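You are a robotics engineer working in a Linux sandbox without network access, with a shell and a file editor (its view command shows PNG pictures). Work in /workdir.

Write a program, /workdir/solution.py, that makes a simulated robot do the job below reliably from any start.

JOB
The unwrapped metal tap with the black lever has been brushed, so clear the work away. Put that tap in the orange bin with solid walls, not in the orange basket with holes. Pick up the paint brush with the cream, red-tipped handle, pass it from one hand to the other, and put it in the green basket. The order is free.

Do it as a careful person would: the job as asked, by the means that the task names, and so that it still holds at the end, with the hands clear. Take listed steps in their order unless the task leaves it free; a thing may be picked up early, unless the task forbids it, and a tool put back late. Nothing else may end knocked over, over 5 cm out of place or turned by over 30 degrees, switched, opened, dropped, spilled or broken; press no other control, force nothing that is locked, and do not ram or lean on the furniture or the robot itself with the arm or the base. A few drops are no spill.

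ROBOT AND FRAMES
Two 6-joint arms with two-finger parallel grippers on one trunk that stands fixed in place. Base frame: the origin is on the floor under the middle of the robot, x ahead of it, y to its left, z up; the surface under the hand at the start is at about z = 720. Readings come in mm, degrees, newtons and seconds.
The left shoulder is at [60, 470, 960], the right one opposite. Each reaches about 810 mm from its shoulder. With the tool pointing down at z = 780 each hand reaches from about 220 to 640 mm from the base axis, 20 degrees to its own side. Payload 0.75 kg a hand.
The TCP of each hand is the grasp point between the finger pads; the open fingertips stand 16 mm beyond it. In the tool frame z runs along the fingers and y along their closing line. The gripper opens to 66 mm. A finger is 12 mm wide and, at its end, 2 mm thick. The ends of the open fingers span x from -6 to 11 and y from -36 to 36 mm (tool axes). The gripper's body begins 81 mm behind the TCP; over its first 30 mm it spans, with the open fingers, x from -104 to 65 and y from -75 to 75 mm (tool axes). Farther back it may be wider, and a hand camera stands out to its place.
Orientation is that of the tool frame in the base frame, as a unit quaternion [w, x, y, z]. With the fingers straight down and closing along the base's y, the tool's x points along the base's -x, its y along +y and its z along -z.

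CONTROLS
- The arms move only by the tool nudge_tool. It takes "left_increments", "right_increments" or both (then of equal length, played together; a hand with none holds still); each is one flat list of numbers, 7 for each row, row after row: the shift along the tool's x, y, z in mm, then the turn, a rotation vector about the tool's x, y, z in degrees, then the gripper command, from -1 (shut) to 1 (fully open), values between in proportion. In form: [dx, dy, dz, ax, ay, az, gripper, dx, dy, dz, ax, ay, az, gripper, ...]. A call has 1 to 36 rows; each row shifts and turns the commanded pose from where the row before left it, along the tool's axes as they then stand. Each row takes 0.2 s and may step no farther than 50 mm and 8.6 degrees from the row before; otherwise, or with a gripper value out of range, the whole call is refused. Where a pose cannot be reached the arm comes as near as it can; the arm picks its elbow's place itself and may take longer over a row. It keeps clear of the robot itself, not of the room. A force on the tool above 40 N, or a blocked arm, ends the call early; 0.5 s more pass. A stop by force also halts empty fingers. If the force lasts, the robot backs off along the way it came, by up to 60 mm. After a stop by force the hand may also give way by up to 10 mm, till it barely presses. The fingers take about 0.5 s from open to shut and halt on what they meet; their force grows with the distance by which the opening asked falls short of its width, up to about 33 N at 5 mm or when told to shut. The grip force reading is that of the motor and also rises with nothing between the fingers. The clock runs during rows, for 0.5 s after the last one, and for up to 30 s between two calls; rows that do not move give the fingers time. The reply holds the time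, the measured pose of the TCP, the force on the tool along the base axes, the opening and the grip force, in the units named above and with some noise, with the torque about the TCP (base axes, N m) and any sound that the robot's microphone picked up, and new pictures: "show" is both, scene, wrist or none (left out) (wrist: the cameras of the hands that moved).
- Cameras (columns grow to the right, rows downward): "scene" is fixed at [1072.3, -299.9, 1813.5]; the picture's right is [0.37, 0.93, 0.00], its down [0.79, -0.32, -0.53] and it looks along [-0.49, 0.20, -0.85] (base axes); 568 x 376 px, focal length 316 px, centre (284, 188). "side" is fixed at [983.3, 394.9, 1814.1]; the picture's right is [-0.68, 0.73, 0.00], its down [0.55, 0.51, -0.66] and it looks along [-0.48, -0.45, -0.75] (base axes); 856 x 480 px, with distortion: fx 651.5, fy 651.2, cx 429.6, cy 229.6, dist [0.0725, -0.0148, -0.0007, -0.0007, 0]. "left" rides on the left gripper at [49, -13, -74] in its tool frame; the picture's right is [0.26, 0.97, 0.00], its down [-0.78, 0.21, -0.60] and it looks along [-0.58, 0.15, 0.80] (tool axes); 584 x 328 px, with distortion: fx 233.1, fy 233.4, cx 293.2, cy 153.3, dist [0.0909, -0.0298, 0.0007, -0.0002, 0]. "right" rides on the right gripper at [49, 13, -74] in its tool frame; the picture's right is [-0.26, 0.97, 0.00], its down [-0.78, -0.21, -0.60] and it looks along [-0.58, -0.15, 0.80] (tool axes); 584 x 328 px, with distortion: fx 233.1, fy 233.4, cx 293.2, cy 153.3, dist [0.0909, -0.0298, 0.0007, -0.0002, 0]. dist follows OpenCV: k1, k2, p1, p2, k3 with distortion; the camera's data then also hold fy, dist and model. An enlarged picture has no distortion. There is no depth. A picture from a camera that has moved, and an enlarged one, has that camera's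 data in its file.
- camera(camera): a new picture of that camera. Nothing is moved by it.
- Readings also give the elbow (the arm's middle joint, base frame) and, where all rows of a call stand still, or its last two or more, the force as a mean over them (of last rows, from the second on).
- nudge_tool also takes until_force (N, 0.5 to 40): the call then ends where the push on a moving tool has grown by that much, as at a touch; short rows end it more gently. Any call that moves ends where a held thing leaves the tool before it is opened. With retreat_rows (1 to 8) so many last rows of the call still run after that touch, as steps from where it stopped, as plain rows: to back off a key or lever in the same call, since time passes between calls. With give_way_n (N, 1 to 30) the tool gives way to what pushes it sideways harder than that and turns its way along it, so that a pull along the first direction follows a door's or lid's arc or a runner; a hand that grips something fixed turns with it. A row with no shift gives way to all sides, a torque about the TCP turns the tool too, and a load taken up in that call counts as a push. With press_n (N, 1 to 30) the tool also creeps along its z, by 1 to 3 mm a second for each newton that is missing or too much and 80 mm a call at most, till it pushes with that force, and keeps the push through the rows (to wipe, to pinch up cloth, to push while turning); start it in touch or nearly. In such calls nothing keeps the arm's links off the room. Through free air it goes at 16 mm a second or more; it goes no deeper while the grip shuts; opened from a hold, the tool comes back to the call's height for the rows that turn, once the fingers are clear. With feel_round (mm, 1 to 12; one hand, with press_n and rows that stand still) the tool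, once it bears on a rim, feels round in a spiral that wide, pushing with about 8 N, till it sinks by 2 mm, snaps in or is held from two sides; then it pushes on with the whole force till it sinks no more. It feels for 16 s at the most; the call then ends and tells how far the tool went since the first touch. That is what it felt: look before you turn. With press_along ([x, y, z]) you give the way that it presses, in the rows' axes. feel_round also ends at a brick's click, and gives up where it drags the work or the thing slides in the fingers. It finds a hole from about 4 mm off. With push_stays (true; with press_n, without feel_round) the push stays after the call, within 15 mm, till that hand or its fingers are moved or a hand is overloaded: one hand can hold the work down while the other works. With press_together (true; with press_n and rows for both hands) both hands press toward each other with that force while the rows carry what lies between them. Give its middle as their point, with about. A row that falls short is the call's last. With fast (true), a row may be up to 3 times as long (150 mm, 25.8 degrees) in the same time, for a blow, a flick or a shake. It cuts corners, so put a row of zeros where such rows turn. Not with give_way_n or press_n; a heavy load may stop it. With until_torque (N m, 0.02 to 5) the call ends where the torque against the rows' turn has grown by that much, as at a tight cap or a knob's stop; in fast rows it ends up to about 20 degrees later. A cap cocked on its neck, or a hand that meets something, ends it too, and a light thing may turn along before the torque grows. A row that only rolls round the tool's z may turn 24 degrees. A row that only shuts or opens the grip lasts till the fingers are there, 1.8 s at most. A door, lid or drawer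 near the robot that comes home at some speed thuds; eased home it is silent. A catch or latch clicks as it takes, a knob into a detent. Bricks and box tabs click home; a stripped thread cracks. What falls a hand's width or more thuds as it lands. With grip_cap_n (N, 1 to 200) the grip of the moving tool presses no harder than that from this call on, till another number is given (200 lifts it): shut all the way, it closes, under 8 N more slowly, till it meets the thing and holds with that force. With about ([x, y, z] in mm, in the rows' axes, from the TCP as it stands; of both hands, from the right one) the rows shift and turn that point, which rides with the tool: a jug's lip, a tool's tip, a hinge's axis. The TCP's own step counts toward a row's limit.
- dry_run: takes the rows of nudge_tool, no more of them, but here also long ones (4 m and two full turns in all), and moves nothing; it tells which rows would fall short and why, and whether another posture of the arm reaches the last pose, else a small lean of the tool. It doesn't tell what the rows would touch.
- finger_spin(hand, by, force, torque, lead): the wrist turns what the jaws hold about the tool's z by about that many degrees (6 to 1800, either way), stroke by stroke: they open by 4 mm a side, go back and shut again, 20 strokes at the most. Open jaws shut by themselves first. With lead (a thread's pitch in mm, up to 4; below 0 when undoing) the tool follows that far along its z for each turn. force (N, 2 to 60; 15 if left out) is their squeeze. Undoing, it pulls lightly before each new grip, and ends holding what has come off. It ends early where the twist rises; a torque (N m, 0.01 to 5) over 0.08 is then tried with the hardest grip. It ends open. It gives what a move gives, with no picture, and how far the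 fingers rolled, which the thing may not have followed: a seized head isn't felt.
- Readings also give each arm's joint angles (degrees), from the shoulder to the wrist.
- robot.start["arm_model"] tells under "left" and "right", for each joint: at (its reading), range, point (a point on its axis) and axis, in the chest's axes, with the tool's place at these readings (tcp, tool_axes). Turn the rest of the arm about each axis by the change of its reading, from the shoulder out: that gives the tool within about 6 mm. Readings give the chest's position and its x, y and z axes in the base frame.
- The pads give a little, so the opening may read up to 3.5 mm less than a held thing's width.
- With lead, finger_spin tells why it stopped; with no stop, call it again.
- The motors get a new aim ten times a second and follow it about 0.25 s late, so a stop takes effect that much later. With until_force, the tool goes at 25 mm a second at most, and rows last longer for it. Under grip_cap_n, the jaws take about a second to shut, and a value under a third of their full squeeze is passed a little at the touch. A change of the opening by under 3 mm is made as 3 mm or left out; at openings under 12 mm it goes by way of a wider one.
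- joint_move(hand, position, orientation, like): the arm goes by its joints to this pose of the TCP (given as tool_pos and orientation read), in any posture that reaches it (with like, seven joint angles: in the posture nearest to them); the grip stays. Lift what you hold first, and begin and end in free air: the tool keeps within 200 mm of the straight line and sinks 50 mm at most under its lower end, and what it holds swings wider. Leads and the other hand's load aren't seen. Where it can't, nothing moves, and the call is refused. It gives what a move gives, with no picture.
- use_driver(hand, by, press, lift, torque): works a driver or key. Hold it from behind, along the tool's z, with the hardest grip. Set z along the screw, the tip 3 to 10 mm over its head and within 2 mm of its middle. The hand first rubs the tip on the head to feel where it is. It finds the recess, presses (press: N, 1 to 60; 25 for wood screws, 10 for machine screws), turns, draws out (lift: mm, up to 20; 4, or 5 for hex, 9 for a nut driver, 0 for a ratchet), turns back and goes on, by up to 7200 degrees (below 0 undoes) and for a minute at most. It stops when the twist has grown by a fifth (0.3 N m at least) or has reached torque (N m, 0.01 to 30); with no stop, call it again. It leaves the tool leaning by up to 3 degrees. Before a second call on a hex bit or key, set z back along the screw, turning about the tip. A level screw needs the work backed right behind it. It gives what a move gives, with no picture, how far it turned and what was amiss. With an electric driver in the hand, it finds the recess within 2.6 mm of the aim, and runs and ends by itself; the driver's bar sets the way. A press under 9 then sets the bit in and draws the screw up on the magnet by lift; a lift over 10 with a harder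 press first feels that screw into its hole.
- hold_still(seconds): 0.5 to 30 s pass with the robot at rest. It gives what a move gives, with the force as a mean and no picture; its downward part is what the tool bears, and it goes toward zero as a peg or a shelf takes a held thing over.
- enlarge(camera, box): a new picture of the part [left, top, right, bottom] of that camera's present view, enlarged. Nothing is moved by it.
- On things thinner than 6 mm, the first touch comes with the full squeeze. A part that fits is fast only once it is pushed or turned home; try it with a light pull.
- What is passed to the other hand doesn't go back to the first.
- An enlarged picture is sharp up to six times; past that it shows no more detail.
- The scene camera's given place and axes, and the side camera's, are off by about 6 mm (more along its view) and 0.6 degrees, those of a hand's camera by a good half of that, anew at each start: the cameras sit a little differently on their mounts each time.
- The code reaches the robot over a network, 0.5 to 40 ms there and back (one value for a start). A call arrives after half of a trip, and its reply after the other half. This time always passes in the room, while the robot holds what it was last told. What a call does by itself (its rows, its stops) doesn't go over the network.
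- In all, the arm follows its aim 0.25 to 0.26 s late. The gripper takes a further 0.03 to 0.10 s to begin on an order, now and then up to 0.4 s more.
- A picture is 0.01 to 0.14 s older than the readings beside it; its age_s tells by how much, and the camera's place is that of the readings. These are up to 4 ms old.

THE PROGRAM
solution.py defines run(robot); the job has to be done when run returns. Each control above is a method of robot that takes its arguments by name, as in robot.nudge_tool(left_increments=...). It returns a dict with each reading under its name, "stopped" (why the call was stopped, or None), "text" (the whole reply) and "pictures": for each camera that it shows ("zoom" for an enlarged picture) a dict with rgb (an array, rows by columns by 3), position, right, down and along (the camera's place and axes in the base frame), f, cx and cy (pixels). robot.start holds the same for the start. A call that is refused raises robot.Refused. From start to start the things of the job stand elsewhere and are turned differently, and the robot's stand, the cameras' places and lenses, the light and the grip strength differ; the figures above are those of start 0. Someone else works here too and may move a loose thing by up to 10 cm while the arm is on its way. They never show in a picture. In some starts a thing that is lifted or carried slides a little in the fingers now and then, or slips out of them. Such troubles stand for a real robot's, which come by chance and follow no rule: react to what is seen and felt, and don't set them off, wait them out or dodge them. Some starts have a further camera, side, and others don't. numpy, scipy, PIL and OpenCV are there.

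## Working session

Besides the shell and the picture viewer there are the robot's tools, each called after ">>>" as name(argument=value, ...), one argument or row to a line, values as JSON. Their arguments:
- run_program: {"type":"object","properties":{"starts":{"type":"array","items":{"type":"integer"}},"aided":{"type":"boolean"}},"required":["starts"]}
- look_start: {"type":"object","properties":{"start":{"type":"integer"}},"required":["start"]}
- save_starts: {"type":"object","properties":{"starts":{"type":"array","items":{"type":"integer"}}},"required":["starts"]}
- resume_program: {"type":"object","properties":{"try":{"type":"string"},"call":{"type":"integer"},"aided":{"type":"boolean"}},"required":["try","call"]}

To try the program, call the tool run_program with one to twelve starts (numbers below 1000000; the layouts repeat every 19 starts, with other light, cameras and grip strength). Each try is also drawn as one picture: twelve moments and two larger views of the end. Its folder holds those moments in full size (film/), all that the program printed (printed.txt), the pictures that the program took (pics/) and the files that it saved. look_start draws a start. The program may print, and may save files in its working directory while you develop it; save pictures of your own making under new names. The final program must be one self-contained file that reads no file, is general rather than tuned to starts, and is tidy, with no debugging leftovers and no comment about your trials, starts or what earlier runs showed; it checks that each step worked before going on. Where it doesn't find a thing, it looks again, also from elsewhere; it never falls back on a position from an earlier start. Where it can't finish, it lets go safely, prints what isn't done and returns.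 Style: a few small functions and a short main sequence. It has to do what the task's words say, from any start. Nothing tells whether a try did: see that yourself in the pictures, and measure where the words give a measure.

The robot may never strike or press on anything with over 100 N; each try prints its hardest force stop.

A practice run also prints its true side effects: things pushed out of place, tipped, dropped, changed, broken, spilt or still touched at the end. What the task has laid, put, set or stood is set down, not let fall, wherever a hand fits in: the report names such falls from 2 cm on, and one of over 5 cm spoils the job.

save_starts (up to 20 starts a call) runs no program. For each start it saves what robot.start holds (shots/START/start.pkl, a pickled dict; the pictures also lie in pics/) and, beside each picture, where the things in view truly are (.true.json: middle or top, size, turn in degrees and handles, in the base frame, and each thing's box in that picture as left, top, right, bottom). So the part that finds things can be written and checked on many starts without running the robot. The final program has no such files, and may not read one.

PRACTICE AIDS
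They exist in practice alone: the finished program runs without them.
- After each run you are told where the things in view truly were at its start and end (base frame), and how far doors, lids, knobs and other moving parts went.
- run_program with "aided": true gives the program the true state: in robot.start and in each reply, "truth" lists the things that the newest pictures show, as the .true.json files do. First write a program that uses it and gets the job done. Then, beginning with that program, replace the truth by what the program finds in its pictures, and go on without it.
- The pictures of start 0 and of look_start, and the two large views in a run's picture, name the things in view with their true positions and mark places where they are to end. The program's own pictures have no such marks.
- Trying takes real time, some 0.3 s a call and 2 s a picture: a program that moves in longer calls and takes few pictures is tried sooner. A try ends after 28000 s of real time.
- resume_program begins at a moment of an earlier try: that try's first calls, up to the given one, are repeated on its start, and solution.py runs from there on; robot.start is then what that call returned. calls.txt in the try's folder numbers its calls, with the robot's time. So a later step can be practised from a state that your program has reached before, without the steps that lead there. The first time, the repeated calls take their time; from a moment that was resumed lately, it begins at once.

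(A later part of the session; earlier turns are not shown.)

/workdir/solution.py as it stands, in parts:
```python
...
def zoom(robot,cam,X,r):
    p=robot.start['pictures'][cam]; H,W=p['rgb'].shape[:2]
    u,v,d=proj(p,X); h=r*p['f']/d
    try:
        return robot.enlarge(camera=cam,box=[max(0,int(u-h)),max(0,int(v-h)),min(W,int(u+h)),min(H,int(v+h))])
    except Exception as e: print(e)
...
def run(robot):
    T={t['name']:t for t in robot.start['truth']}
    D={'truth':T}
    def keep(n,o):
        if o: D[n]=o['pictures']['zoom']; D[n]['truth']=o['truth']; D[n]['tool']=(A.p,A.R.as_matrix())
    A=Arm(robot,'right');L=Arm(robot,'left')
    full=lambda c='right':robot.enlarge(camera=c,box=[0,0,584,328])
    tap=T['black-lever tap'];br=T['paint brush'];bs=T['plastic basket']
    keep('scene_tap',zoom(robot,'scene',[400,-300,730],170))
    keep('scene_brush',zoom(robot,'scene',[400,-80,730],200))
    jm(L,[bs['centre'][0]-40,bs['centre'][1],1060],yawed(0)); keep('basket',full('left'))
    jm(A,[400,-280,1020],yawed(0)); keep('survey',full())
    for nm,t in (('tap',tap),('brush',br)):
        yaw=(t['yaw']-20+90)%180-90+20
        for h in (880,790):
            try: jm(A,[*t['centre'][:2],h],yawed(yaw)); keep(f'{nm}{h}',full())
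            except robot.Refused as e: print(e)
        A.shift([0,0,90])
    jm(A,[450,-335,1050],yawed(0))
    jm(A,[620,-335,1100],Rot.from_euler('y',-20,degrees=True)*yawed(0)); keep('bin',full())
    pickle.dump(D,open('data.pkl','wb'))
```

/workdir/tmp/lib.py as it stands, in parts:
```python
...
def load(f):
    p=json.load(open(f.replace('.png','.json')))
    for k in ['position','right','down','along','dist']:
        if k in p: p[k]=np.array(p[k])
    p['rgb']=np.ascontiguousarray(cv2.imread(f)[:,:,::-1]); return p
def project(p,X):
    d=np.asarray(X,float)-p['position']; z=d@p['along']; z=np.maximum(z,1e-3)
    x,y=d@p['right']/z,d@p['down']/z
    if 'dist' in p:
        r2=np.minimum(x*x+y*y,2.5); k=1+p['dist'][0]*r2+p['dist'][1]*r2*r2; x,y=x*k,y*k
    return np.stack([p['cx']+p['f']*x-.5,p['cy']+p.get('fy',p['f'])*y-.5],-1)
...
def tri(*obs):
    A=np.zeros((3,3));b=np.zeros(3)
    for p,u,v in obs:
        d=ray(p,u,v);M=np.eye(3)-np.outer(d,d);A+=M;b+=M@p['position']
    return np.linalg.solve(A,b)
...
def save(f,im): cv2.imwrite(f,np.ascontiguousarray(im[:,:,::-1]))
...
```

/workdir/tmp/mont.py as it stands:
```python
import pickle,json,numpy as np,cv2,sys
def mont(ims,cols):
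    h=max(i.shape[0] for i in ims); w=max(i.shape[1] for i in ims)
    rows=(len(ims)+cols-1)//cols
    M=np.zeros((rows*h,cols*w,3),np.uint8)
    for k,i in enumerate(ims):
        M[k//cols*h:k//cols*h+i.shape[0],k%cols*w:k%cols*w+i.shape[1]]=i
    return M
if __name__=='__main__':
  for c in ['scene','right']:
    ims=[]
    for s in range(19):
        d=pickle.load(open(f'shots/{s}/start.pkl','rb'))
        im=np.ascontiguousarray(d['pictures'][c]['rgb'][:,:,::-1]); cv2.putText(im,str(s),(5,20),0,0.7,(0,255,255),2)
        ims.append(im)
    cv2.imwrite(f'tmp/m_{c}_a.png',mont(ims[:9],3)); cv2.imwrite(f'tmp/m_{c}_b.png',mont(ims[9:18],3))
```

View /workdir/tmp/a.png

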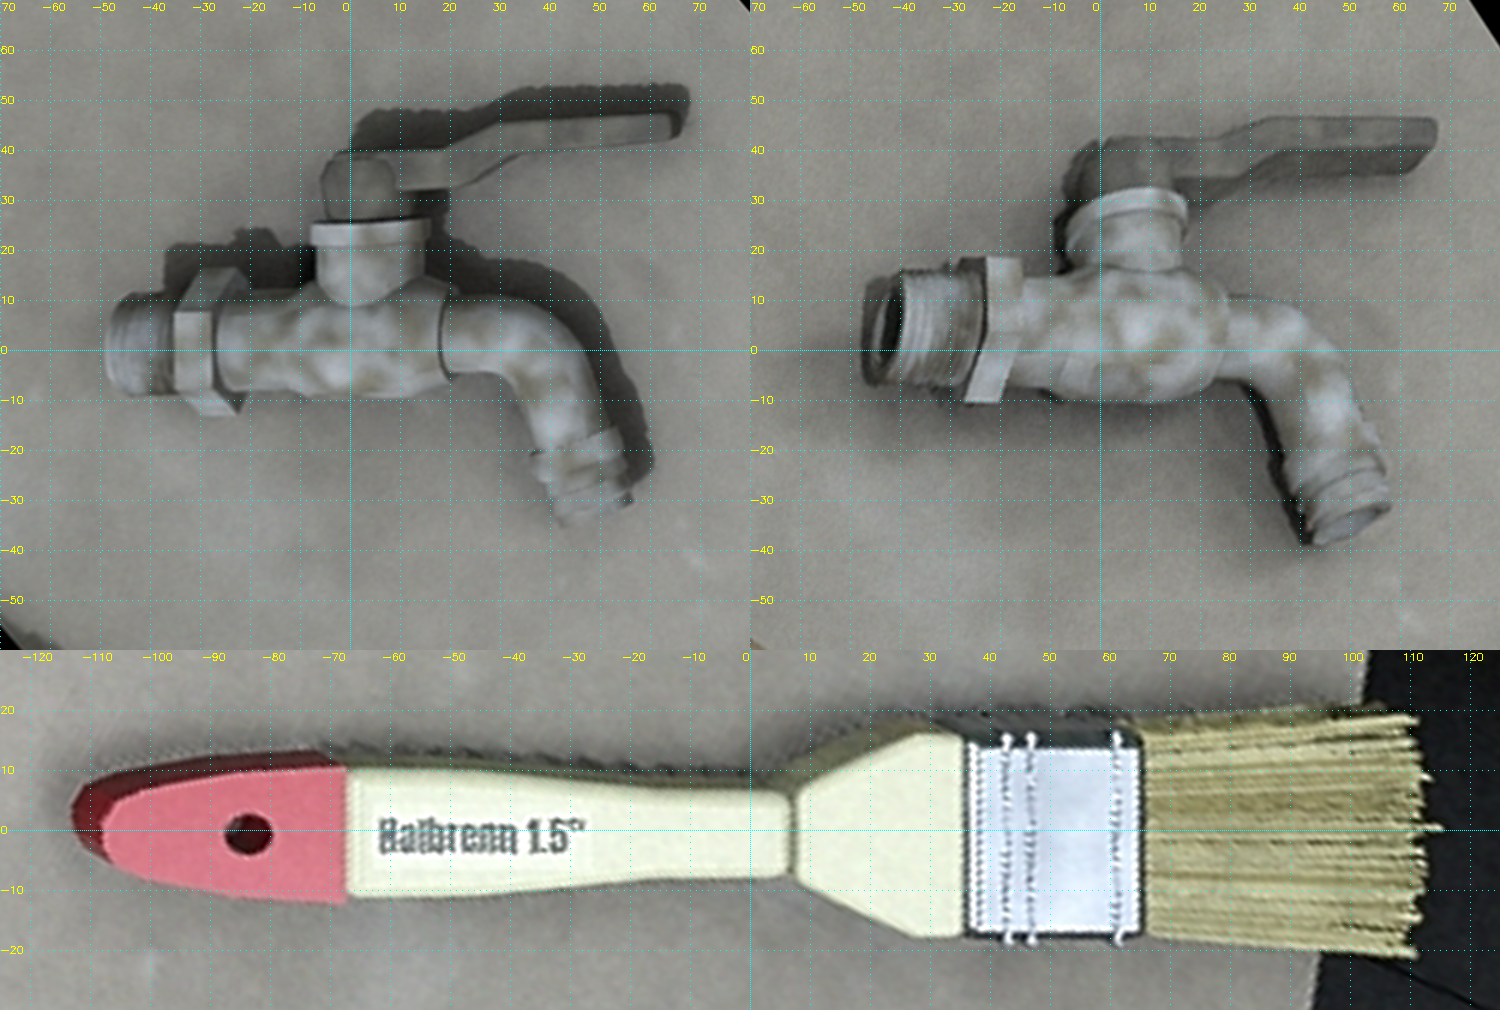

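```bash
cd /workdir/tmp; python3 -c "
from lib import *
ims=[]
for s in (1,3,6):
    D=pickle.load(open(f'../runs/004_start{s}/data.pkl','rb'))
    ims+=[D['bin']['rgb']]
for s in (1,3,6):
    D=pickle.load(open(f'../runs/004_start{s}/data.pkl','rb'))
    ims+=[D['basket']['rgb']]
save('a.png',mont(ims,3))
d='../runs/002_start0/pics/'
a=load(d+'003_zoom.png');b=load(d+'007_zoom.png')
k=856/584
for n,(u,v),(u2,v2) in [('back right(-y) top',(209,1077-752),(719-584,897-752)),('back left top',(392,1015-752),(789-584,996-752)),('front lip right',(181,838-752),(925-584,815-752)),('front lip left',(316,802-752),(997-584,884-752)),('side top front right',(167,876-752),(866-584,810-752))]:
    print(n,tri((a,u,v),(b,u2*k,v2*k)))
d='../runs/003_start0/pics/'
ims=[]
for f,P,yaw in [('022',(350.1,-200.2,736.9),0),('023',(350.1,-200.2,736.9),0),('054',(333,-350.1,737.7),-80.3),('055',(333,-350.1,737.7),-80.3)]:
    p=load(d+f+'_zoom.png'); R=(Rot.from_euler('z',yaw,degrees=True)*Rot.from_quat([0,1,0,0])).as_matrix()
    sc=560/p['rgb'].shape[0]; im=cv2.resize(np.uint8(255*(p['rgb']/255.)**.6),None,fx=sc,fy=sc)
    off=np.array([-12,-8,0]) if f in('022','054') else np.array([-4,-10,0])
    for pts,col in [([(-6,-33,16),(6,-33,16),(6,33,16),(-6,33,16)],(255,0,0)),([(-104,-75,-81),(65,-75,-81),(65,75,-81),(-104,75,-81)],(0,255,0)),([(-25,-75,-111),(25,-75,-111),(25,75,-111),(-25,75,-111)],(255,255,0))]:
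        uv=project(p,np.array(P)+off+np.array(pts)@R.T)*sc; cv2.polylines(im,[uv.astype(np.int32)],True,col)
    ims.append(im[:,im.shape[1]//2-290:im.shape[1]//2+290])
save('b.png',mont(ims,2))
"
```

```text
back right(-y) top [ 889.5 -432.3  955. ]
back left top [ 902.8 -258.7  955.6]
front lip right [ 632.3 -405.9  907.3]
front lip left [ 639.7 -253.7  899. ]
side top front right [ 694.4 -422.7  957.8]
```

View /workdir/tmp/a.png

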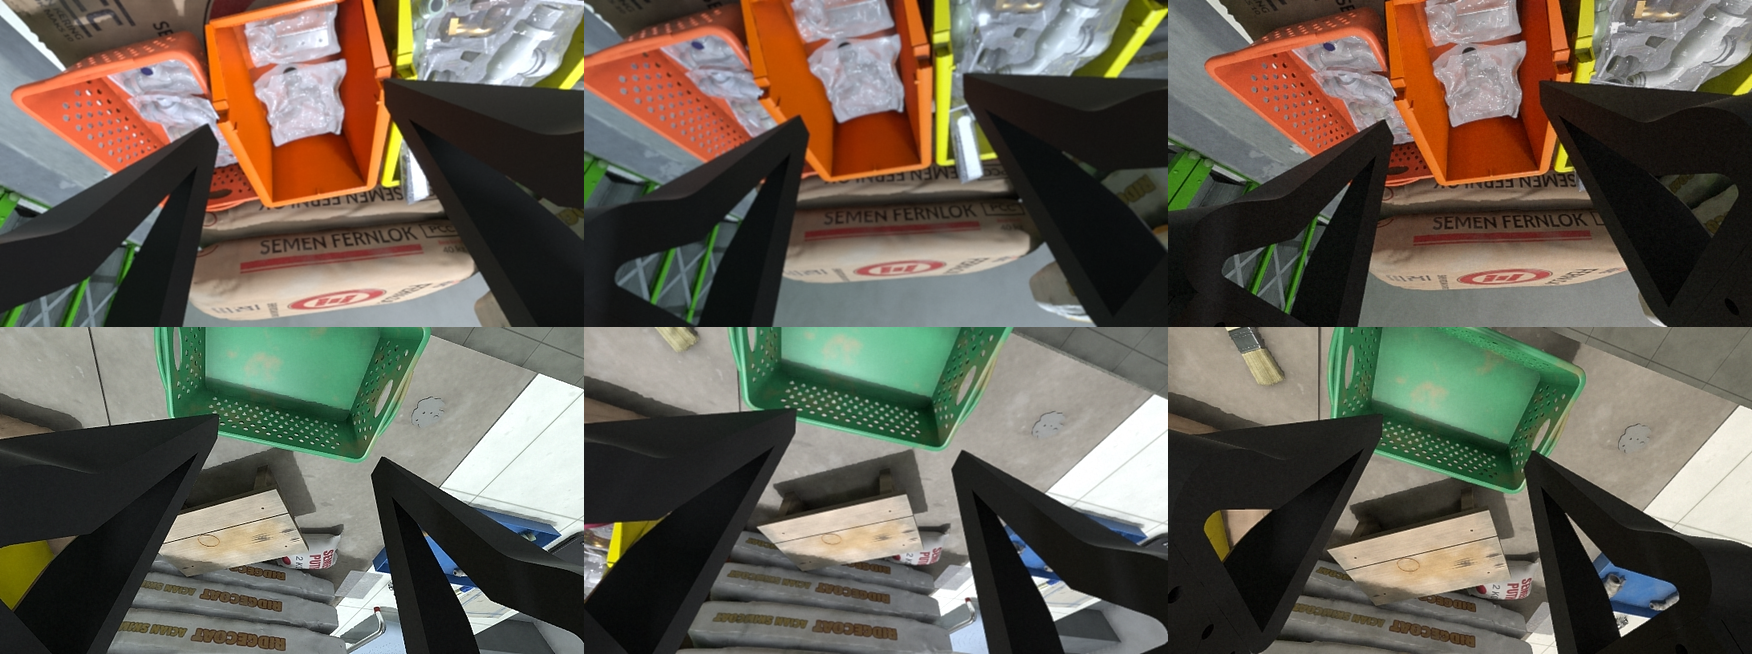

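View /workdir/tmp/b.png

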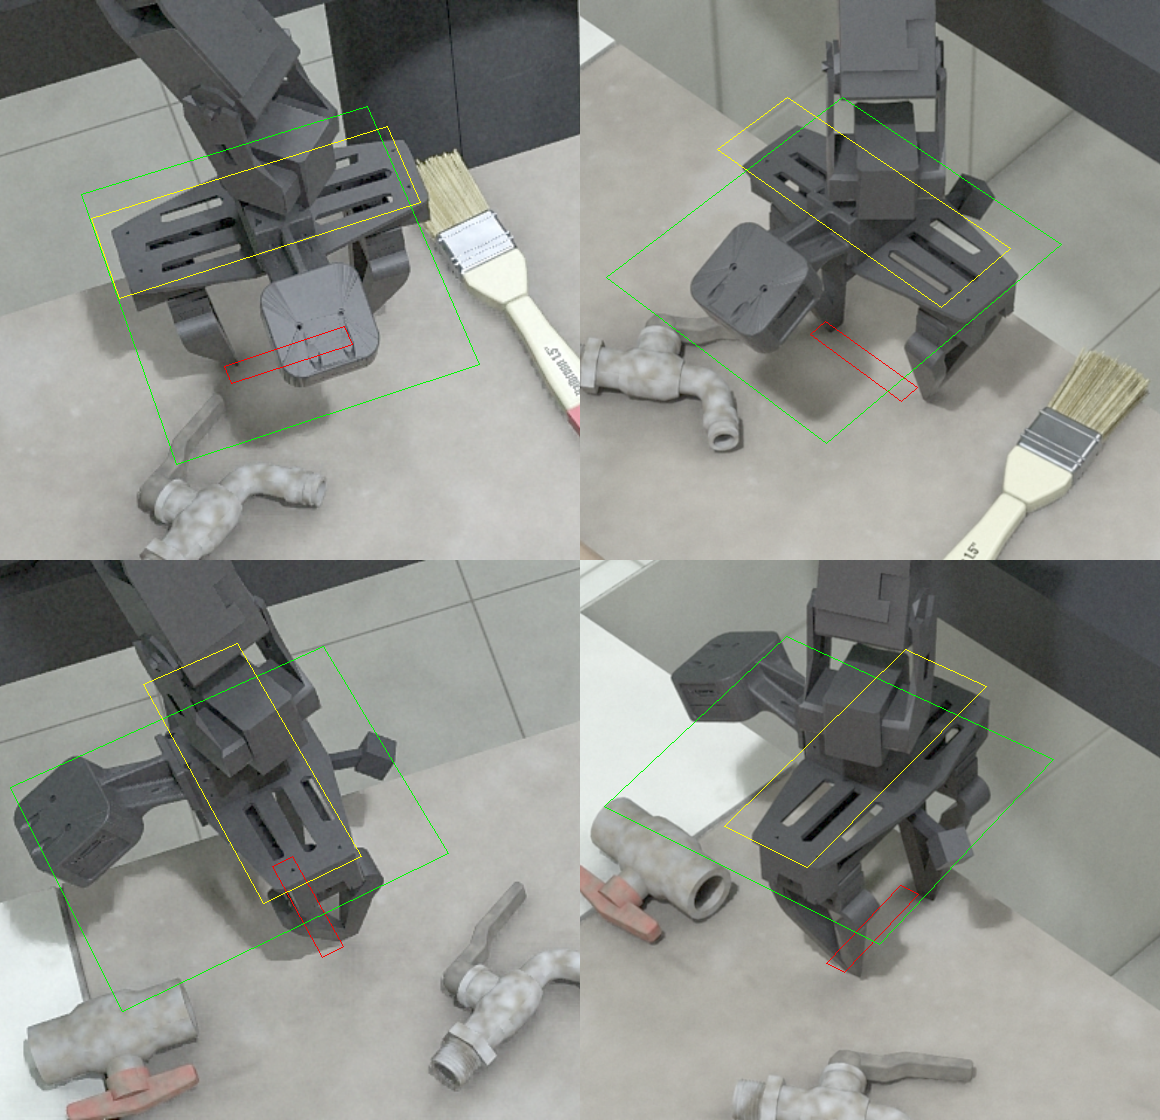

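```bash
cd /workdir; cat > tmp/motion.py <<'E'
import numpy as np, pickle, cv2
from scipy.spatial.transform import Rotation as Rot
np.set_printoptions(precision=1,suppress=True,linewidth=200)
LOG=open('log.txt','w')
def log(*a): print(*a,file=LOG,flush=True)
UP=np.array([0,0,1.])
def heading(yaw): return np.array([np.cos(np.radians(yaw)),np.sin(np.radians(yaw)),0])
def pose(p,yaw,lean=(0,0)): return np.array([*p,yaw,*lean[:2]],float)
def axes(q):
    return Rot.from_rotvec([q[5],-q[4],0],degrees=True)*Rot.from_euler('yz',[180,q[3]],degrees=True)
class Arm:
    def __init__(s,robot,side):
        s.robot,s.side,s.grip=robot,side,1.0; s.read(robot.start)
        s.shoulder=np.array([60,470 if side=='left' else -470,960.])
        s.aim=pose(s.p,0)
    def read(s,o):
        s.o=o; s.p=np.array(o[s.side+'_tool_pos']); s.R=Rot.from_quat(o[s.side+'_orientation'],scalar_first=True)
        s.gap=o[s.side+'_finger_gap']; s.F=np.array(o[s.side+'_wrist_force']); s.q=np.array(o[s.side+'_joint angles'])
    def log(s,tag=''):
        log(tag,s.side[0],'t',s.o['time_s'],'aim',s.aim,'err',s.p-s.aim[:3],(s.R*axes(s.aim).inv()).as_rotvec(degrees=True),'F',s.F,'gap',s.gap,s.o[s.side+'_grip_force'],'q',s.q[4:],s.o['stopped'] or '',[v for k,v in s.o.items() if 'sound' in k or 'hear' in k] or '')
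    def reach(s,q):
        q=q.copy(); out=(q[:3]-s.shoulder)[:2]; out/=np.linalg.norm(out)
        while np.linalg.norm(q[:3]-200*axes(q).apply(UP)-s.shoulder)>595 and np.hypot(*q[4:])<60: q[4:]+=out
        return q
    def wrap(s,p,yaw):
        az=np.degrees(np.arctan2(*(p-s.shoulder)[1::-1])); return az+np.clip((yaw-az+180)%360-180,-172,172)
    def jump(s,q):
        s.read(s.robot.joint_move(hand=s.side,position=q[:3].tolist(),orientation=axes(q).as_quat(scalar_first=True).tolist())); s.aim=q; s.log('jump')
    def move(s,q,step=30,rest=0,tag='move',**kw):
        d=q-s.aim
        n=int(np.ceil(max(1,np.linalg.norm(d[:3])/step,(abs(d[3])+np.hypot(*d[4:]))/7)))
        way=[s.reach(s.aim+d*k/n) for k in range(1,n+1)]; way+=[way[-1]]*rest
        for i in range(0,len(way),36):
            part=[s.aim]+way[i:i+36]; rows=[]
            for a,b in zip(part,part[1:]):
                back=axes(a).inv(); rows+=[*back.apply(b[:3]-a[:3]),*(back*axes(b)).as_rotvec(degrees=True),s.grip]
            s.read(s.robot.nudge_tool(**{s.side+'_increments':[float(x) for x in rows]},**kw)); s.aim=part[-1]; s.log(tag)
            if s.o['stopped']: log(s.o['text']); return False
        return True
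    def shift(s,d,**kw): return s.move(s.aim+pose(d,0),**kw)
    def fingers(s,g): s.grip=g; s.shift([0,0,0],rest=2,tag='grip')
    def touch(s,way,depth):
        base=s.F[2]
        for i in range(int(depth/3)):
            z=s.p[2]; s.shift(way*3,tag='feel')
            if s.F[2]>base+5: return True
            base=min(base,s.F[2]) if i else s.F[2]
        return False
def proj(p,X):
    d=np.array(X)-p['position']
    return p['cx']+p['f']*d@p['right']/(d@p['along']), p['cy']+p['f']*d@p['down']/(d@p['along']), d@p['along']
def zoom(robot,cam,X,r):
    p=robot.start['pictures'][cam]; H,W=p['rgb'].shape[:2]
    u,v,d=proj(p,X); h=r*p['f']/d
    return robot.enlarge(camera=cam,box=[max(0,int(u-h)),max(0,int(v-h)),min(W,int(u+h)),min(H,int(v+h))])
E
cat tmp/motion.py > solution.py; cat >> solution.py <<'E'
def run(robot):
    T={t['name']:t for t in robot.start['truth']}; D={}
    R=Arm(robot,'right');L=Arm(robot,'left')
    def keep(n,o,A=R):
        D[n]=o['pictures']['zoom']; T.update({t['name']:t for t in o['truth']}); D[n]['truth']=dict(T); D[n]['tool']=(A.p,A.R.as_matrix());D[n]['gap']=A.gap
        for t in o['truth']:
            if t['name']==('black-lever tap' if 'tap' in n else 'paint brush'): log('   PIC',n,t['centre'],t['yaw'],t['tilt'],'in tool',A.R.inv().apply(t['centre']-A.p))
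        pickle.dump(D,open('data.pkl','wb'))
    hand=lambda n,A:keep(n,robot.enlarge(camera=A.side,box=[0,0,584,328]),A)
    scene=lambda n,A:keep(n,zoom(robot,'scene',A.p+[0,0,30],170),A)
    L.jump(pose([330,330,1080],0)); R.jump(pose([330,-330,1050],0))
    keep('scene_all',zoom(robot,'scene',[400,-200,730],260))
    hand('survey',R)
    def pick(name,nm,a,b,dyaw):
        for h in (880,782):
            for k in range(2):
                t=T[name]; p=t['centre']+a*heading(t['yaw'])+b*heading(t['yaw']+90); p[2]=h
                R.move(pose(p,R.wrap(p,t['yaw']+dyaw)),rest=1); hand(f'{nm}{h}',R)
                if np.linalg.norm(np.subtract(T[name]['centre'],t['centre']))<4: break
        R.shift([0,0,-34],step=12,rest=1); R.touch(-UP,27); R.shift(3*UP); hand(nm+'down',R)
        R.fingers(-1); scene(nm+'gripped',R)
        R.shift(60*UP,step=15); scene(nm+'lifted',R); hand(nm+'held',R)
    pick('black-lever tap','tap',-29.5,6.5,0)
    b=T['parts bin']; u=heading(b['yaw']+90); p=b['centre']-75*u; p[2]=869
    q=pose(p,b['yaw']+90,25*u); z=axes(q).apply(UP)
    R.move(pose([430,p[1],860],q[3])); R.move(pose([520,p[1],980],q[3],q[4:])); hand('tapbefore',R)
    R.move(q+pose(110*UP-25*u,0)); hand('tapover',R); scene('tapover_s',R)
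    R.move(q+pose(25*UP,0),step=12,rest=1); R.touch(-UP,45); scene('tapin',R); hand('tapin_h',R)
    R.fingers(0.4); scene('tapfree',R)
    R.move(q+pose(110*UP-25*u,0),step=15); R.grip=1; R.move(pose([520,p[1],1020],q[3],q[4:]*.5)); hand('tapcheck',R)
    R.move(pose([400,-200,950],0))
    pick('paint brush','brush',46,0,180)
    R.move(pose([400,-120,860],90))
    H=np.array([400,-90,880.])
    R.move(pose(H,90,(0,90)),rest=1); scene('brushoffer',R)
    L.move(pose([400,120,1000],-90)); hand('basket0',L)
    L.move(pose(H+[0,55,51],-90,(0,-90)),rest=1); hand('brushlook',L)
    L.move(pose(R.p+[0,0,51],-90,(0,-90)),step=12,rest=1); hand('brushnear',L)
    L.fingers(-1); scene('brushboth',L)
    R.fingers(1); R.shift([0,-80,0],step=20); scene('brushpassed',L); hand('brushheld2',L)
    R.move(pose([380,-300,1000],90))
    b=T['plastic basket']; yaw=(b['yaw']+90)%180-180; p=b['centre']+5*heading(yaw); p[2]=930
    L.shift([0,60,50]); L.move(pose(p,yaw)); hand('brushover',L)
    L.shift([0,0,-172],step=20,rest=1); L.touch(-UP,36); scene('brushin',L)
    L.fingers(.3); L.shift(200*UP); scene('brushdone',L)
E
```

```text
(no output)
```

>>> run_program(
  starts=[0],
  aided=true,
)

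```text
start 0: the program ran to its end; ended at 94 s after 93 calls; force stops 0; side effects: none; picture: runs/005_start0/film.png
truly, at the start (base frame, mm): black-lever tap middle [446.0, -266.0, 733.0], turned 125.0 degrees; parts bin middle [773.0, -335.0, 887.0], turned -93.0 degrees; paint brush middle [377.0, -82.0, 726.0], turned -171.0 degrees; plastic basket middle [348.0, 247.0, 769.0], turned 179.0 degrees; black-lever tap handle middle [401.0, -276.0, 729.0], turned to 0.0 degrees (shut 0.0, open 90.0)
truly, at the end (base frame, mm): black-lever tap middle [730.0, -330.0, 854.0], turned -1.0 degrees; parts bin middle [772.0, -335.0, 887.0], turned -93.0 degrees; paint brush middle [350.0, 259.0, 729.0], turned 88.0 degrees; plastic basket middle [360.0, 246.0, 769.0], turned 179.0 degrees; ball valve middle [388.0, -460.0, 738.0], turned -90.0 degrees; ball valve handle middle [418.0, -460.0, 730.0], turned to 0.0 degrees (shut 0.0, open 90.0); hinge leaf middle [677.0, -313.0, 837.0], turned to -0.0 degrees (shut 0.0, open 175.0); butt hinge middle [698.0, -314.0, 841.0], turned -92.0 degrees; small bag of hinges middle [697.0, -324.0, 833.0]; soap dish middle [674.0, -131.0, 863.0], turned -88.0 degrees; sleeved lime-handled tap middle [709.0, -201.0, 888.0], turned 177.0 degrees; tap flange middle [697.0, -364.0, 826.0], turned -89.0 degrees; sleeved brass tap middle [706.0, -131.0, 897.0], turned 84.0 degrees; rubber band middle [715.0, 256.0, 821.0]; wooden footstool middle [708.0, 285.0, 770.0], turned -55.0 degrees; black-lever tap handle middle [748.0, -293.0, 833.0], turned to 0.1 degrees (shut 0.0, open 90.0)
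truly, parts that move: black-lever tap handle turns from 0 (shut) to 90 (open) degrees: 0 at the start, 0 to 0.1 on the way, 0.1 at the end; ball valve handle turns from 0 (shut) to 90 (open) degrees: 0 at the start, 0 to 0 on the way, 0 at the end; hinge leaf turns from 0 (shut) to 175 (open) degrees: -0 at the start, -0 to -0 on the way, -0 at the end; long-lever tap handle turns from 0 (shut) to 90 (open) degrees: 0 at the start, 0 to 0.5 on the way, 0.5 at the end; valve box lid turns from 0 (shut) to 170 (open) degrees: -0 at the start, -0 to -0 on the way, -0 at the end
```

```bash
cd /workdir/runs/005_start0; sed 's/  */ /g' log.txt | cut -c1-170 | grep -vE "^move r t [0-9]\.|880|782"; cd /workdir/tmp; python3 -c "
from lib import *
D=pickle.load(open('../runs/005_start0/data.pkl','rb'))
ims=[]
for k in 'taplifted tapheld tapbefore tapover tapin tapfree tapcheck brushlifted brushheld brushlook brushnear brushboth brushheld2 brushover brushin brushdone'.split():
    im=cv2.resize(D[k]['rgb'],(430,260),interpolation=cv2.INTER_AREA); cv2.putText(im,k,(3,14),0,.5,(255,255,0)); ims.append(im)
save('a.png',mont(ims,4))"
```

```text
jump l t 2.0 aim [ 330. 330. 1080. 0. 0. 0.] err [ 1.8 -3. -8.1] [ 0.9 1.5 -0.1] F [11.8 -7.6 6.7] gap 66.0 0.0 q [-0.1 93. 27.6] 
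jump r t 3.5 aim [ 330. -330. 1050. 0. 0. 0.] err [ 1.3 2.4 -8.5] [-0.9 1.6 0.2] F [12.4 8.3 4.6] gap 66.0 0.0 q [ 0. 87.2 27.5] 
 PIC scene_all [377.0, -82.0, 726.0] -171.0 0 in tool [-55.5 250.4 310.1]
 PIC survey [377.0, -82.0, 726.0] -171.0 0 in tool [-55.5 250.4 310.1]
move r t 10.9 aim [ 457.6 -293.9 748. 125. 0. 0. ] err [-1.4 0.7 0.6] [-0.2 0.2 -0.3] F [1. 1.3 5.4] gap 66.0 0.0 q [ -0.1 43.9 -100.7] 
feel r t 11.6 aim [ 457.6 -293.9 745. 125. 0. 0. ] err [-2.1 0.3 0.2] [-0.1 0.3 -0.3] F [-2.7 -0.9 5.1] gap 66.0 0.1 q [ -0.1 43.6 -100.7] 
feel r t 12.4 aim [ 457.6 -293.9 742. 125. 0. 0. ] err [-1.7 0.5 0.6] [-0.2 0.2 -0.3] F [0.6 0.9 5.4] gap 66.0 0.0 q [ -0.1 43.1 -100.7] 
feel r t 13.1 aim [ 457.6 -293.9 739. 125. 0. 0. ] err [-2.1 -0.1 -0.1] [-0.2 0.2 -0.3] F [0.1 0.7 5.3] gap 66.0 0.2 q [ -0.1 42.7 -100.7] 
feel r t 13.9 aim [ 457.6 -293.9 736. 125. 0. 0. ] err [-2.1 -0.1 0.9] [-0.2 0.2 -0.3] F [-0.4 -0.6 9.1] gap 66.0 0.0 q [ -0.1 42.5 -100.7] 
feel r t 14.6 aim [ 457.6 -293.9 733. 125. 0. 0. ] err [-2.1 -0.1 3.8] [-0.2 0.2 -0.2] F [-2.9 -0.5 13.3] gap 66.0 0.0 q [ -0.1 42.4 -100.7] 
move r t 15.3 aim [ 457.6 -293.9 736. 125. 0. 0. ] err [-2.1 -0.1 0.8] [-0.2 0.2 -0.3] F [3.4 2.8 9.7] gap 66.0 0.1 q [ -0.1 42.4 -100.7] 
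 PIC tapdown [446.0, -266.0, 733.0] 125.0 6 in tool [-28.4 -8.2 3.8]
grip r t 16.9 aim [ 457.6 -293.9 736. 125. 0. 0. ] err [-4. -2.4 0.1] [-0.3 0.8 -0.2] F [-0.2 -0.1 13.3] gap 25.2 33.3 q [ -0.1 42.9 -101. ] 
 PIC tapgripped [446.0, -267.0, 734.0] 122.0 6 in tool [-28.4 -10.5 2. ]
move r t 18.4 aim [ 457.6 -293.9 796. 125. 0. 0. ] err [ -9.7 -4.9 -21.6] [-1.2 2.6 -0.3] F [ 0.4 0.3 -10.8] gap 25.2 32.3 q [ -0.1 49.8 -100.7] 
 PIC taplifted [441.0, -270.0, 771.0] 121.0 4 in tool [-27.6 -10.9 3.1]
 PIC tapheld [441.0, -270.0, 771.0] 121.0 4 in tool [-27.6 -10.9 3.1]
move r t 22.8 aim [ 430. -331.1 860. -3. 0. 0. ] err [ -3.6 0.1 -15.5] [-1. 2.1 0.3] F [13.9 6.8 -7.6] gap 25.2 33.3 q [-0.2 56. 23.6] 
move r t 24.3 aim [ 520. -331.1 980. -3. 25. -1.3] err [ -4.8 -2.9 -27.1] [-1.2 3.8 -0.1] F [ 2. 1.1 -8.8] gap 25.2 33.3 q [-12.1 52.3 29.2] 
 PIC tapbefore [541.0, -340.0, 962.0] -5.0 17 in tool [-27.6 -4.8 1.1]
move r t 26.1 aim [ 673.1 -329.8 979. -3. 25. -1.3] err [ -3.1 -0.6 -11.2] [-0.3 1.4 -0.2] F [-29.2 -8.6 -8.4] gap 25.2 32.9 q [-8.1 70.8 19.6] 
 PIC tapover [695.0, -337.0, 978.0] -6.0 19 in tool [-27.3 -5.2 0.8]
 PIC tapover_s [696.0, -337.0, 978.0] -6.0 19 in tool [-28.2 -5.2 1.2]
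move r t 28.6 aim [ 698.1 -331.1 894. -3. 25. -1.3] err [ -5.8 0.7 -12.8] [-0.3 2.1 -0. ] F [-28.8 -7.6 -1.1] gap 25.2 33.0 q [-8.1 62.8 19.8] 
feel r t 29.3 aim [ 698.1 -331.1 891. -3. 25. -1.3] err [ -4.3 1.1 -10.3] [-0.2 1.7 0. ] F [-16.9 -4.2 0. ] gap 25.2 32.9 q [-8.1 62.3 19.9] 
feel r t 30.1 aim [ 698.1 -331.1 888. -3. 25. -1.3] err [ -3.6 1.3 -10.5] [-0.3 1.6 0.1] F [-13.3 -3.4 0.9] gap 25.2 33.8 q [-8.1 61.9 19.9] 
feel r t 30.8 aim [ 698.1 -331.1 885. -3. 25. -1.3] err [-2.8 1.5 -9. ] [-0.1 1.3 0. ] F [6.4 1.9 3.8] gap 25.2 33.4 q [-8.2 61.2 20.1] 
feel r t 31.7 aim [ 698.1 -331.1 882. -3. 25. -1.3] err [-3.5 1.2 -9.2] [-0.2 1.3 0. ] F [5.5 2. 3.9] gap 25.2 33.4 q [-8.3 60.6 20.2] 
feel r t 32.4 aim [ 698.1 -331.1 879. -3. 25. -1.3] err [-2.4 0.9 -7.4] [-0.1 1.1 0. ] F [4.7 1.8 4.4] gap 25.2 32.8 q [-8.3 60.2 20.2] 
feel r t 33.2 aim [ 698.1 -331.1 876. -3. 25. -1.3] err [-2.4 0.9 -7.1] [-0.1 1.1 0. ] F [6. 0.9 4.1] gap 25.2 33.0 q [-8.3 59.8 20.2] 
feel r t 33.9 aim [ 698.1 -331.1 873. -3. 25. -1.3] err [-2.9 0.7 -7.4] [-0.1 1.2 0. ] F [4.1 1.7 4.3] gap 25.2 32.6 q [-8.4 59.3 20.3] 
feel r t 34.7 aim [ 698.1 -331.1 870. -3. 25. -1.3] err [-3.3 0.6 -8.2] [-0.1 1.2 0. ] F [4.3 1.4 4.6] gap 25.2 33.2 q [-8.4 58.7 20.4] 
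feel r t 35.4 aim [ 698.1 -331.1 867. -3. 25. -1.3] err [-3.2 0.6 -7.7] [-0.1 1.2 0. ] F [5.6 1.9 4.4] gap 25.2 33.0 q [-8.4 58.4 20.4] 
feel r t 36.1 aim [ 698.1 -331.1 864. -3. 25. -1.3] err [-3.1 0.1 -7.3] [-0.1 1. 0. ] F [8.7 3.2 5.2] gap 25.2 32.9 q [-8.5 57.7 20.6] 
 PIC tapin [721.0, -337.0, 865.0] -5.0 16 in tool [-27.4 -4.7 3.1]
 PIC tapin_h [721.0, -337.0, 865.0] -5.0 16 in tool [-27.4 -4.7 3.1]
grip r t 38.4 aim [ 698.1 -331.1 864. -3. 25. -1.3] err [-3. -0.3 -7.3] [-0.2 1. 0. ] F [3.3 1.2 0.3] gap 45.9 0.1 q [-8.6 57.7 20.6] 
 PIC tapfree [729.0, -330.0, 855.0] -4.0 28 in tool [-30.2 3.2 15.3]
move r t 40.8 aim [ 673.1 -329.8 979. -3. 25. -1.3] err [ -1.5 -2. -37.9] [-1.1 3.5 -0.3] F [ 5.3 0.8 -7.1] gap 45.9 0.0 q [-8.2 70.3 19.6] 
move r t 42.6 aim [ 520. -331.1 1020. -3. 12.5 -0.7] err [ 3.6 -0.7 -18.3] [-0.6 2. -0.2] F [19.3 5.5 2.4] gap 66.0 0.1 q [-4.8 75.2 22.4] 
 PIC tapcheck [730.0, -330.0, 854.0] -1.0 29 in tool [-175.4 15.1 182.8]
move r t 44.6 aim [ 400. -200. 950. 0. 0. 0.] err [-1. -3.3 -1.9] [-0.2 0.1 -0.1] F [2.7 2.6 6.3] gap 66.0 0.1 q [-0.1 74.4 38.3] 
move r t 49.3 aim [331.6 -89.2 748. 9. 0. 0. ] err [-0.7 -0.5 -1.9] [-0.5 0.3 -0.1] F [1.4 2.1 5.9] gap 66.0 0.1 q [ 0. 49.1 45.5] 
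feel r t 50.1 aim [331.6 -89.2 745. 9. 0. 0. ] err [-0.7 -0.4 -1.1] [-0.4 0.3 -0.1] F [1.2 2.6 6. ] gap 66.0 0.1 q [ 0. 48.7 45.5] 
feel r t 50.8 aim [331.6 -89.2 742. 9. 0. 0. ] err [-0.5 -0.4 -1.1] [-0.4 0.3 -0.1] F [1.8 2.6 5.5] gap 66.0 0.0 q [ 0. 48.4 45.5] 
feel r t 51.6 aim [331.6 -89.2 739. 9. 0. 0. ] err [-0.8 -0.6 -0.9] [-0.4 0.3 -0.1] F [1.4 2.6 4.9] gap 66.0 0.1 q [ 0. 48. 45.5] 
feel r t 52.3 aim [331.6 -89.2 736. 9. 0. 0. ] err [-1.2 -0.6 1.7] [-0.4 0.3 -0.1] F [-2.5 -5.4 10.7] gap 65.6 0.0 q [ 0.1 48. 45.5] 
move r t 53.0 aim [331.6 -89.2 739. 9. 0. 0. ] err [-1.2 -0.6 -1.3] [-0.4 0.3 -0.1] F [-2.5 -3.5 6.9] gap 65.6 0.0 q [ 0.1 48. 45.5] 
 PIC brushdown [377.0, -82.0, 726.0] -171.0 0 in tool [-47.3 0.5 11.4]
grip r t 54.5 aim [331.6 -89.2 739. 9. 0. 0. ] err [-1.3 -0.3 -1.4] [-0.3 0.3 -0.1] F [0.1 0.8 6. ] gap 34.3 33.4 q [ 0.1 47.9 45.5] 
 PIC brushgripped [377.0, -79.0, 726.0] -173.0 0 in tool [-47.8 3.1 11.3]
move r t 55.9 aim [331.6 -89.2 799. 9. 0. 0. ] err [ -5.7 -7.2 -22.4] [-2.2 1.6 -0.1] F [ 3.9 5.4 -9.4] gap 34.0 32.5 q [ 0.1 54.8 45.4] 
 PIC brushlifted [372.0, -87.0, 764.0] -173.0 2 in tool [-47.4 2.5 11. ]
 PIC brushheld [372.0, -87.0, 764.0] -173.0 2 in tool [-47.4 2.5 11. ]
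move r t 58.9 aim [ 400. -120. 860. 90. 0. 0.] err [ -7.9 -5.3 -25.4] [-2.3 2.2 -0.5] F [-0.5 -0.8 -9.1] gap 34.0 33.0 q [ -0.1 66.4 -43.4] 
 PIC brushoffer [385.0, -64.0, 909.0] -97.0 77 in tool [-35.2 11.4 25.8]
move l t 65.5 aim [ 400. 120. 1000. -90. 0. 0.] err [-0.2 4.1 -6.7] [0.7 0.7 0.6] F [-14.1 15.6 -6.2] gap 66.0 0.0 q [ 0. 89.5 -43.9] 
 PIC basket0 [385.0, -64.0, 909.0] -97.0 77 in tool [-189. -15.9 82.1]
move l t 68.9 aim [400. -35. 931. -90. 0. -90.] err [-1. 2.9 -8.7] [1.4 0.6 0.1] F [-10.4 8.5 6.6] gap 66.0 0.0 q [ 122. 61.2 -143.4] 
 PIC brushlook [385.0, -64.0, 909.0] -97.0 77 in tool [ 12.7 -13.9 32.2]
move l t 70.7 aim [395.9 -90.4 925.1 -90. 0. -90. ] err [-1. 2.7 -9.9] [ 0.9 0.2 -0. ] F [-10.1 13.5 5.9] gap 66.0 0.0 q [ 124.1 55.8 -141.1] 
 PIC brushnear [387.0, -80.0, 909.0] 129.0 92 in tool [ 6.4 -7.9 -7.6]
grip l t 72.7 aim [395.9 -90.4 925.1 -90. 0. -90. ] err [-10.8 -2.7 -10.1] [ 1.1 1. -1.3] F [-11.2 12. 4.7] gap 15.0 33.0 q [ 123.8 55.9 -140.1] 
 PIC brushboth [395.0, -84.0, 909.0] 135.0 93 in tool [ 6. 9.8 -9.2]
 PIC brushpassed [403.0, -79.0, 909.0] 113.0 93 in tool [ 6. 17.7 -14.4]
 PIC brushheld2 [403.0, -79.0, 909.0] 112.0 93 in tool [ 6. 17.7 -14.4]
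move r t 78.7 aim [ 380. -300. 1000. 90. 0. 0.] err [ -1.4 0.1 -10.8] [-0.2 1.6 -0.2] F [-3.6 -2.6 -6.3] gap 66.0 0.1 q [ 0.6 78.5 -62.2] 
move l t 79.9 aim [395.9 -30.4 975.1 -90. 0. -90. ] err [ 0.1 -2. -29.4] [ 2.3 1.9 -0.1] F [ 10.6 -12. -8.3] gap 14.6 32.8 q [ 119.8 58.8 -138.7] 
move l t 83.0 aim [347.9 242. 930. -91. 0. 0. ] err [ 0.5 -1.1 -12.2] [0.7 1.4 0.2] F [12.6 -8.6 -3. ] gap 14.6 33.2 q [ 0.3 65.8 -52.6] 
 PIC brushover [348.0, 256.0, 923.0] 89.0 173 in tool [15.2 -0.7 -5. ]
move l t 85.6 aim [347.9 242. 758. -91. 0. 0. ] err [-1.1 1.8 -0.2] [0.2 0.2 0.2] F [ 1.7 -3.6 5.2] gap 14.6 32.7 q [ -0.1 36.4 -52.4] 
feel l t 86.4 aim [347.9 242. 755. -91. 0. 0. ] err [-1.7 2.2 -0.9] [0.3 0.3 0.2] F [-0.6 -0.3 5.1] gap 14.6 33.3 q [ -0.1 36. -52.4] 
feel l t 87.1 aim [347.9 242. 752. -91. 0. 0. ] err [-2.3 2.7 -1.5] [0.3 0.5 0.2] F [-2.7 3.1 6. ] gap 14.6 33.2 q [ -0.1 35.6 -52.4] 
feel l t 87.9 aim [347.9 242. 749. -91. 0. 0. ] err [-2.1 2.5 -1. ] [0.4 0.4 0.2] F [-2.2 0.2 5.2] gap 14.6 32.6 q [ -0.1 35.1 -52.4] 
feel l t 88.6 aim [347.9 242. 746. -91. 0. 0. ] err [-2.3 2.4 -1.3] [0.4 0.4 0.2] F [-1.6 1.2 5.9] gap 14.6 32.7 q [ -0.1 34.6 -52.4] 
feel l t 89.4 aim [347.9 242. 743. -91. 0. 0. ] err [-2.5 2.7 -1.7] [0.3 0.5 0.2] F [-1.7 1.6 5.8] gap 14.6 32.8 q [ -0.1 34.2 -52.4] 
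feel l t 90.1 aim [347.9 242. 740. -91. 0. 0. ] err [-3. 3.1 -1.7] [0.5 0.6 0.2] F [-3.2 3.5 6.8] gap 14.6 33.3 q [ -0.1 33.8 -52.4] 
feel l t 90.8 aim [347.9 242. 737. -91. 0. 0. ] err [-2.7 2.9 1.1] [0.3 0.5 0.2] F [-5.4 6.5 15.1] gap 14.6 32.6 q [ -0.2 33.7 -52.4] 
 PIC brushin [346.0, 261.0, 744.0] 90.0 174 in tool [16.1 0.5 -5.8]
grip l t 92.2 aim [347.9 242. 737. -91. 0. 0. ] err [-2.8 1.5 1.5] [0.4 0.4 0.4] F [-11.4 7.3 15. ] gap 41.5 0.1 q [ -0.2 33.7 -52. ] 
move l t 94.2 aim [347.9 242. 937. -91. 0. 0. ] err [ -2. 3.1 -17.5] [1.7 1.8 0.2] F [-0.4 -0.4 -9.1] gap 42.5 0.0 q [ -0.2 67.1 -52.4] 
 PIC brushdone [350.0, 259.0, 729.0] 88.0 180 in tool [ 8.3 10.1 190.6]
```

View /workdir/tmp/a.png

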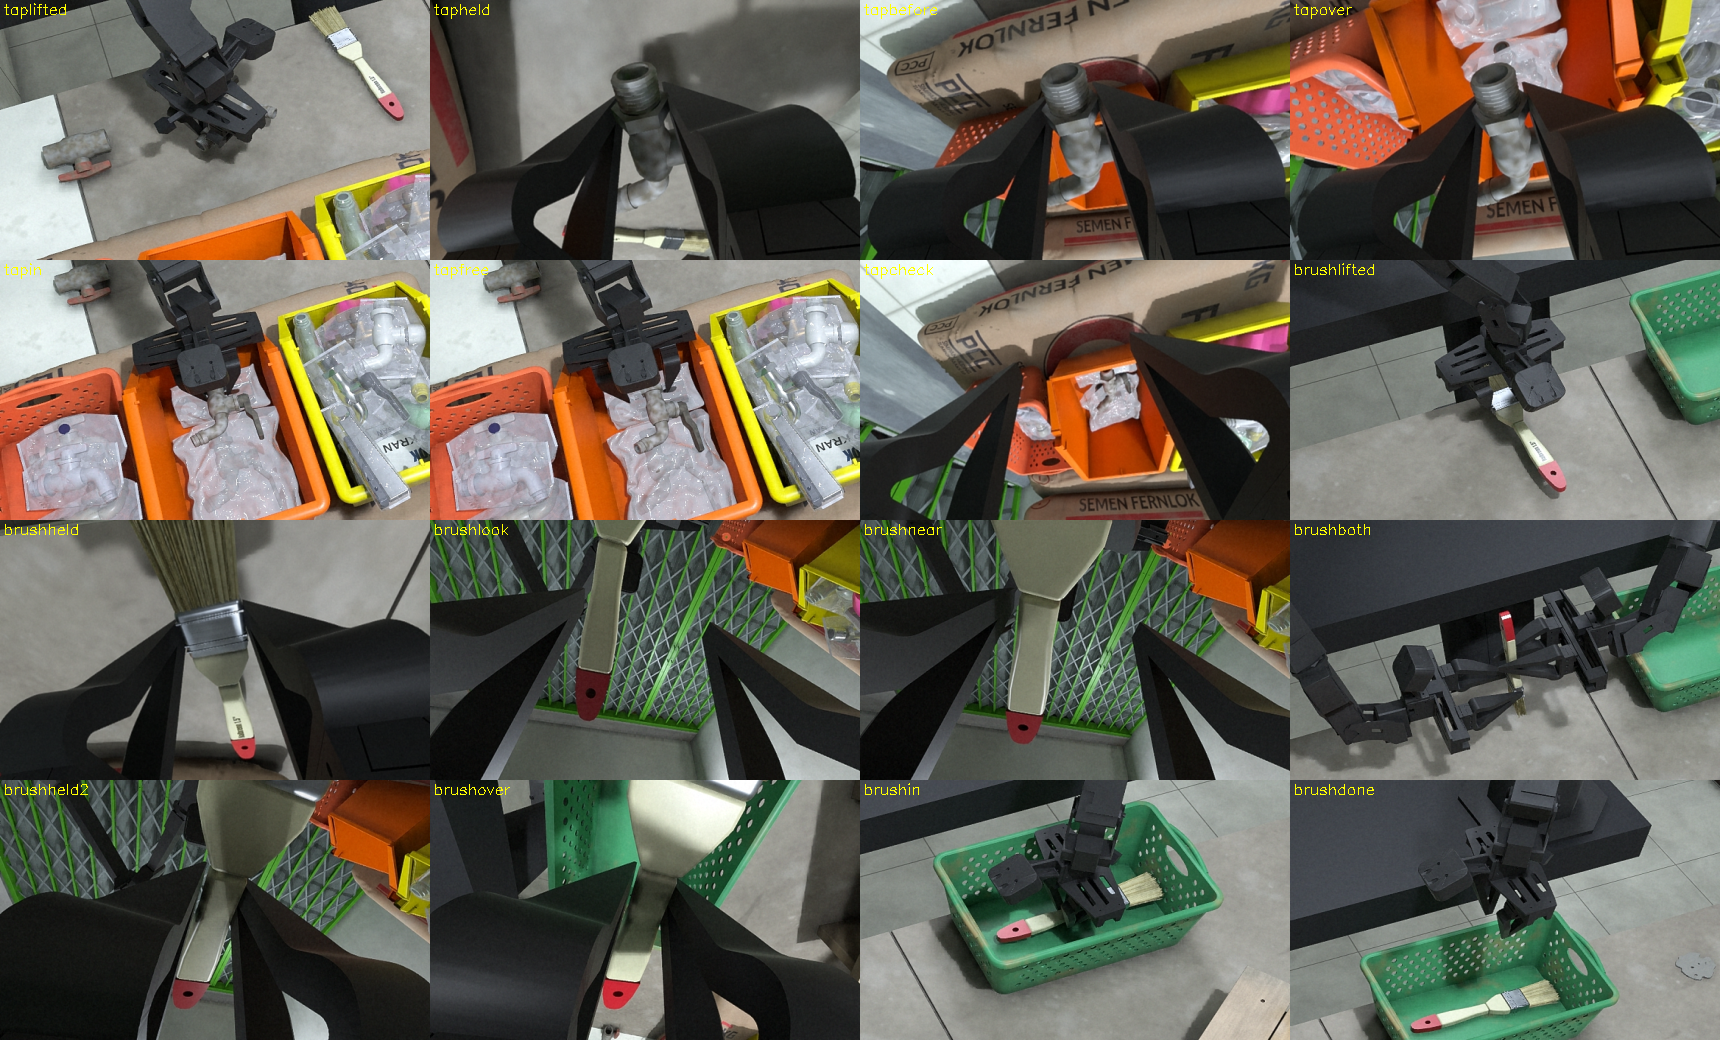

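```bash
cd /workdir; python3 - <<'E'
s=open('solution.py').read()
s=s.replace("""    hand('survey',R)
""","""    hand('survey',R)
    b=T['parts bin']; keep('scene_bin',zoom(robot,'scene',b['centre'],250)); u=heading(b['yaw']+90); p=b['centre']-75*u; p[2]=869
    q=pose(p,b['yaw']+90,25*u)
    R.move(q+pose(230*UP-110*u,0),rest=2); hand('bin_far',R)
    R.move(q+pose(150*UP-55*u,0),rest=2); hand('bin_near',R)
    R.move(pose([420,-330,1000],0))
    b=T['plastic basket']; keep('scene_basket',zoom(robot,'scene',b['centre'],250)); yaw=(b['yaw']+90)%180-180; p=np.array(b['centre'])
    L.move(pose(p-130*heading(yaw)+290*UP,yaw),rest=2); hand('basket_far',L)
    L.move(pose(p-50*heading(yaw)+150*UP,yaw),rest=2); hand('basket_near',L)
    L.move(pose([330,400,1080],-90))
""")
s=s.replace("R.move(pose(p,R.wrap(p,t['yaw']+dyaw)),rest=1)","R.move(pose(p-(h>800)*25*heading(t['yaw']+dyaw),R.wrap(p,t['yaw']+dyaw)),rest=1)")
s=s.replace("L.fingers(.3)","L.shift(6*UP); L.fingers(.3)").replace("R.shift(60*UP,step=15)","R.shift(80*UP,step=15)")
s=s.replace("L.move(pose(H+[0,55,51],-90,(0,-90)),rest=1); hand('brushlook',L)","L.move(pose(H+[0,80,35],-90,(0,-90)),rest=1); hand('brushlook0',L); L.move(pose(H+[0,55,45],-90,(0,-90)),rest=1); hand('brushlook',L)")
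s=s.replace("R.p+[0,0,51]","R.p+[0,8,55]").replace("L.shift([0,60,50]);","L.shift([0,60,50]); keep('scene_basket2',zoom(robot,'scene',b['centre'],250));")
s=s.replace("scene(nm+'gripped',R)","pass").replace("scene('tapover_s',R)","pass")
open('solution.py','w').write(s)
E
```

```text
(no output)
```

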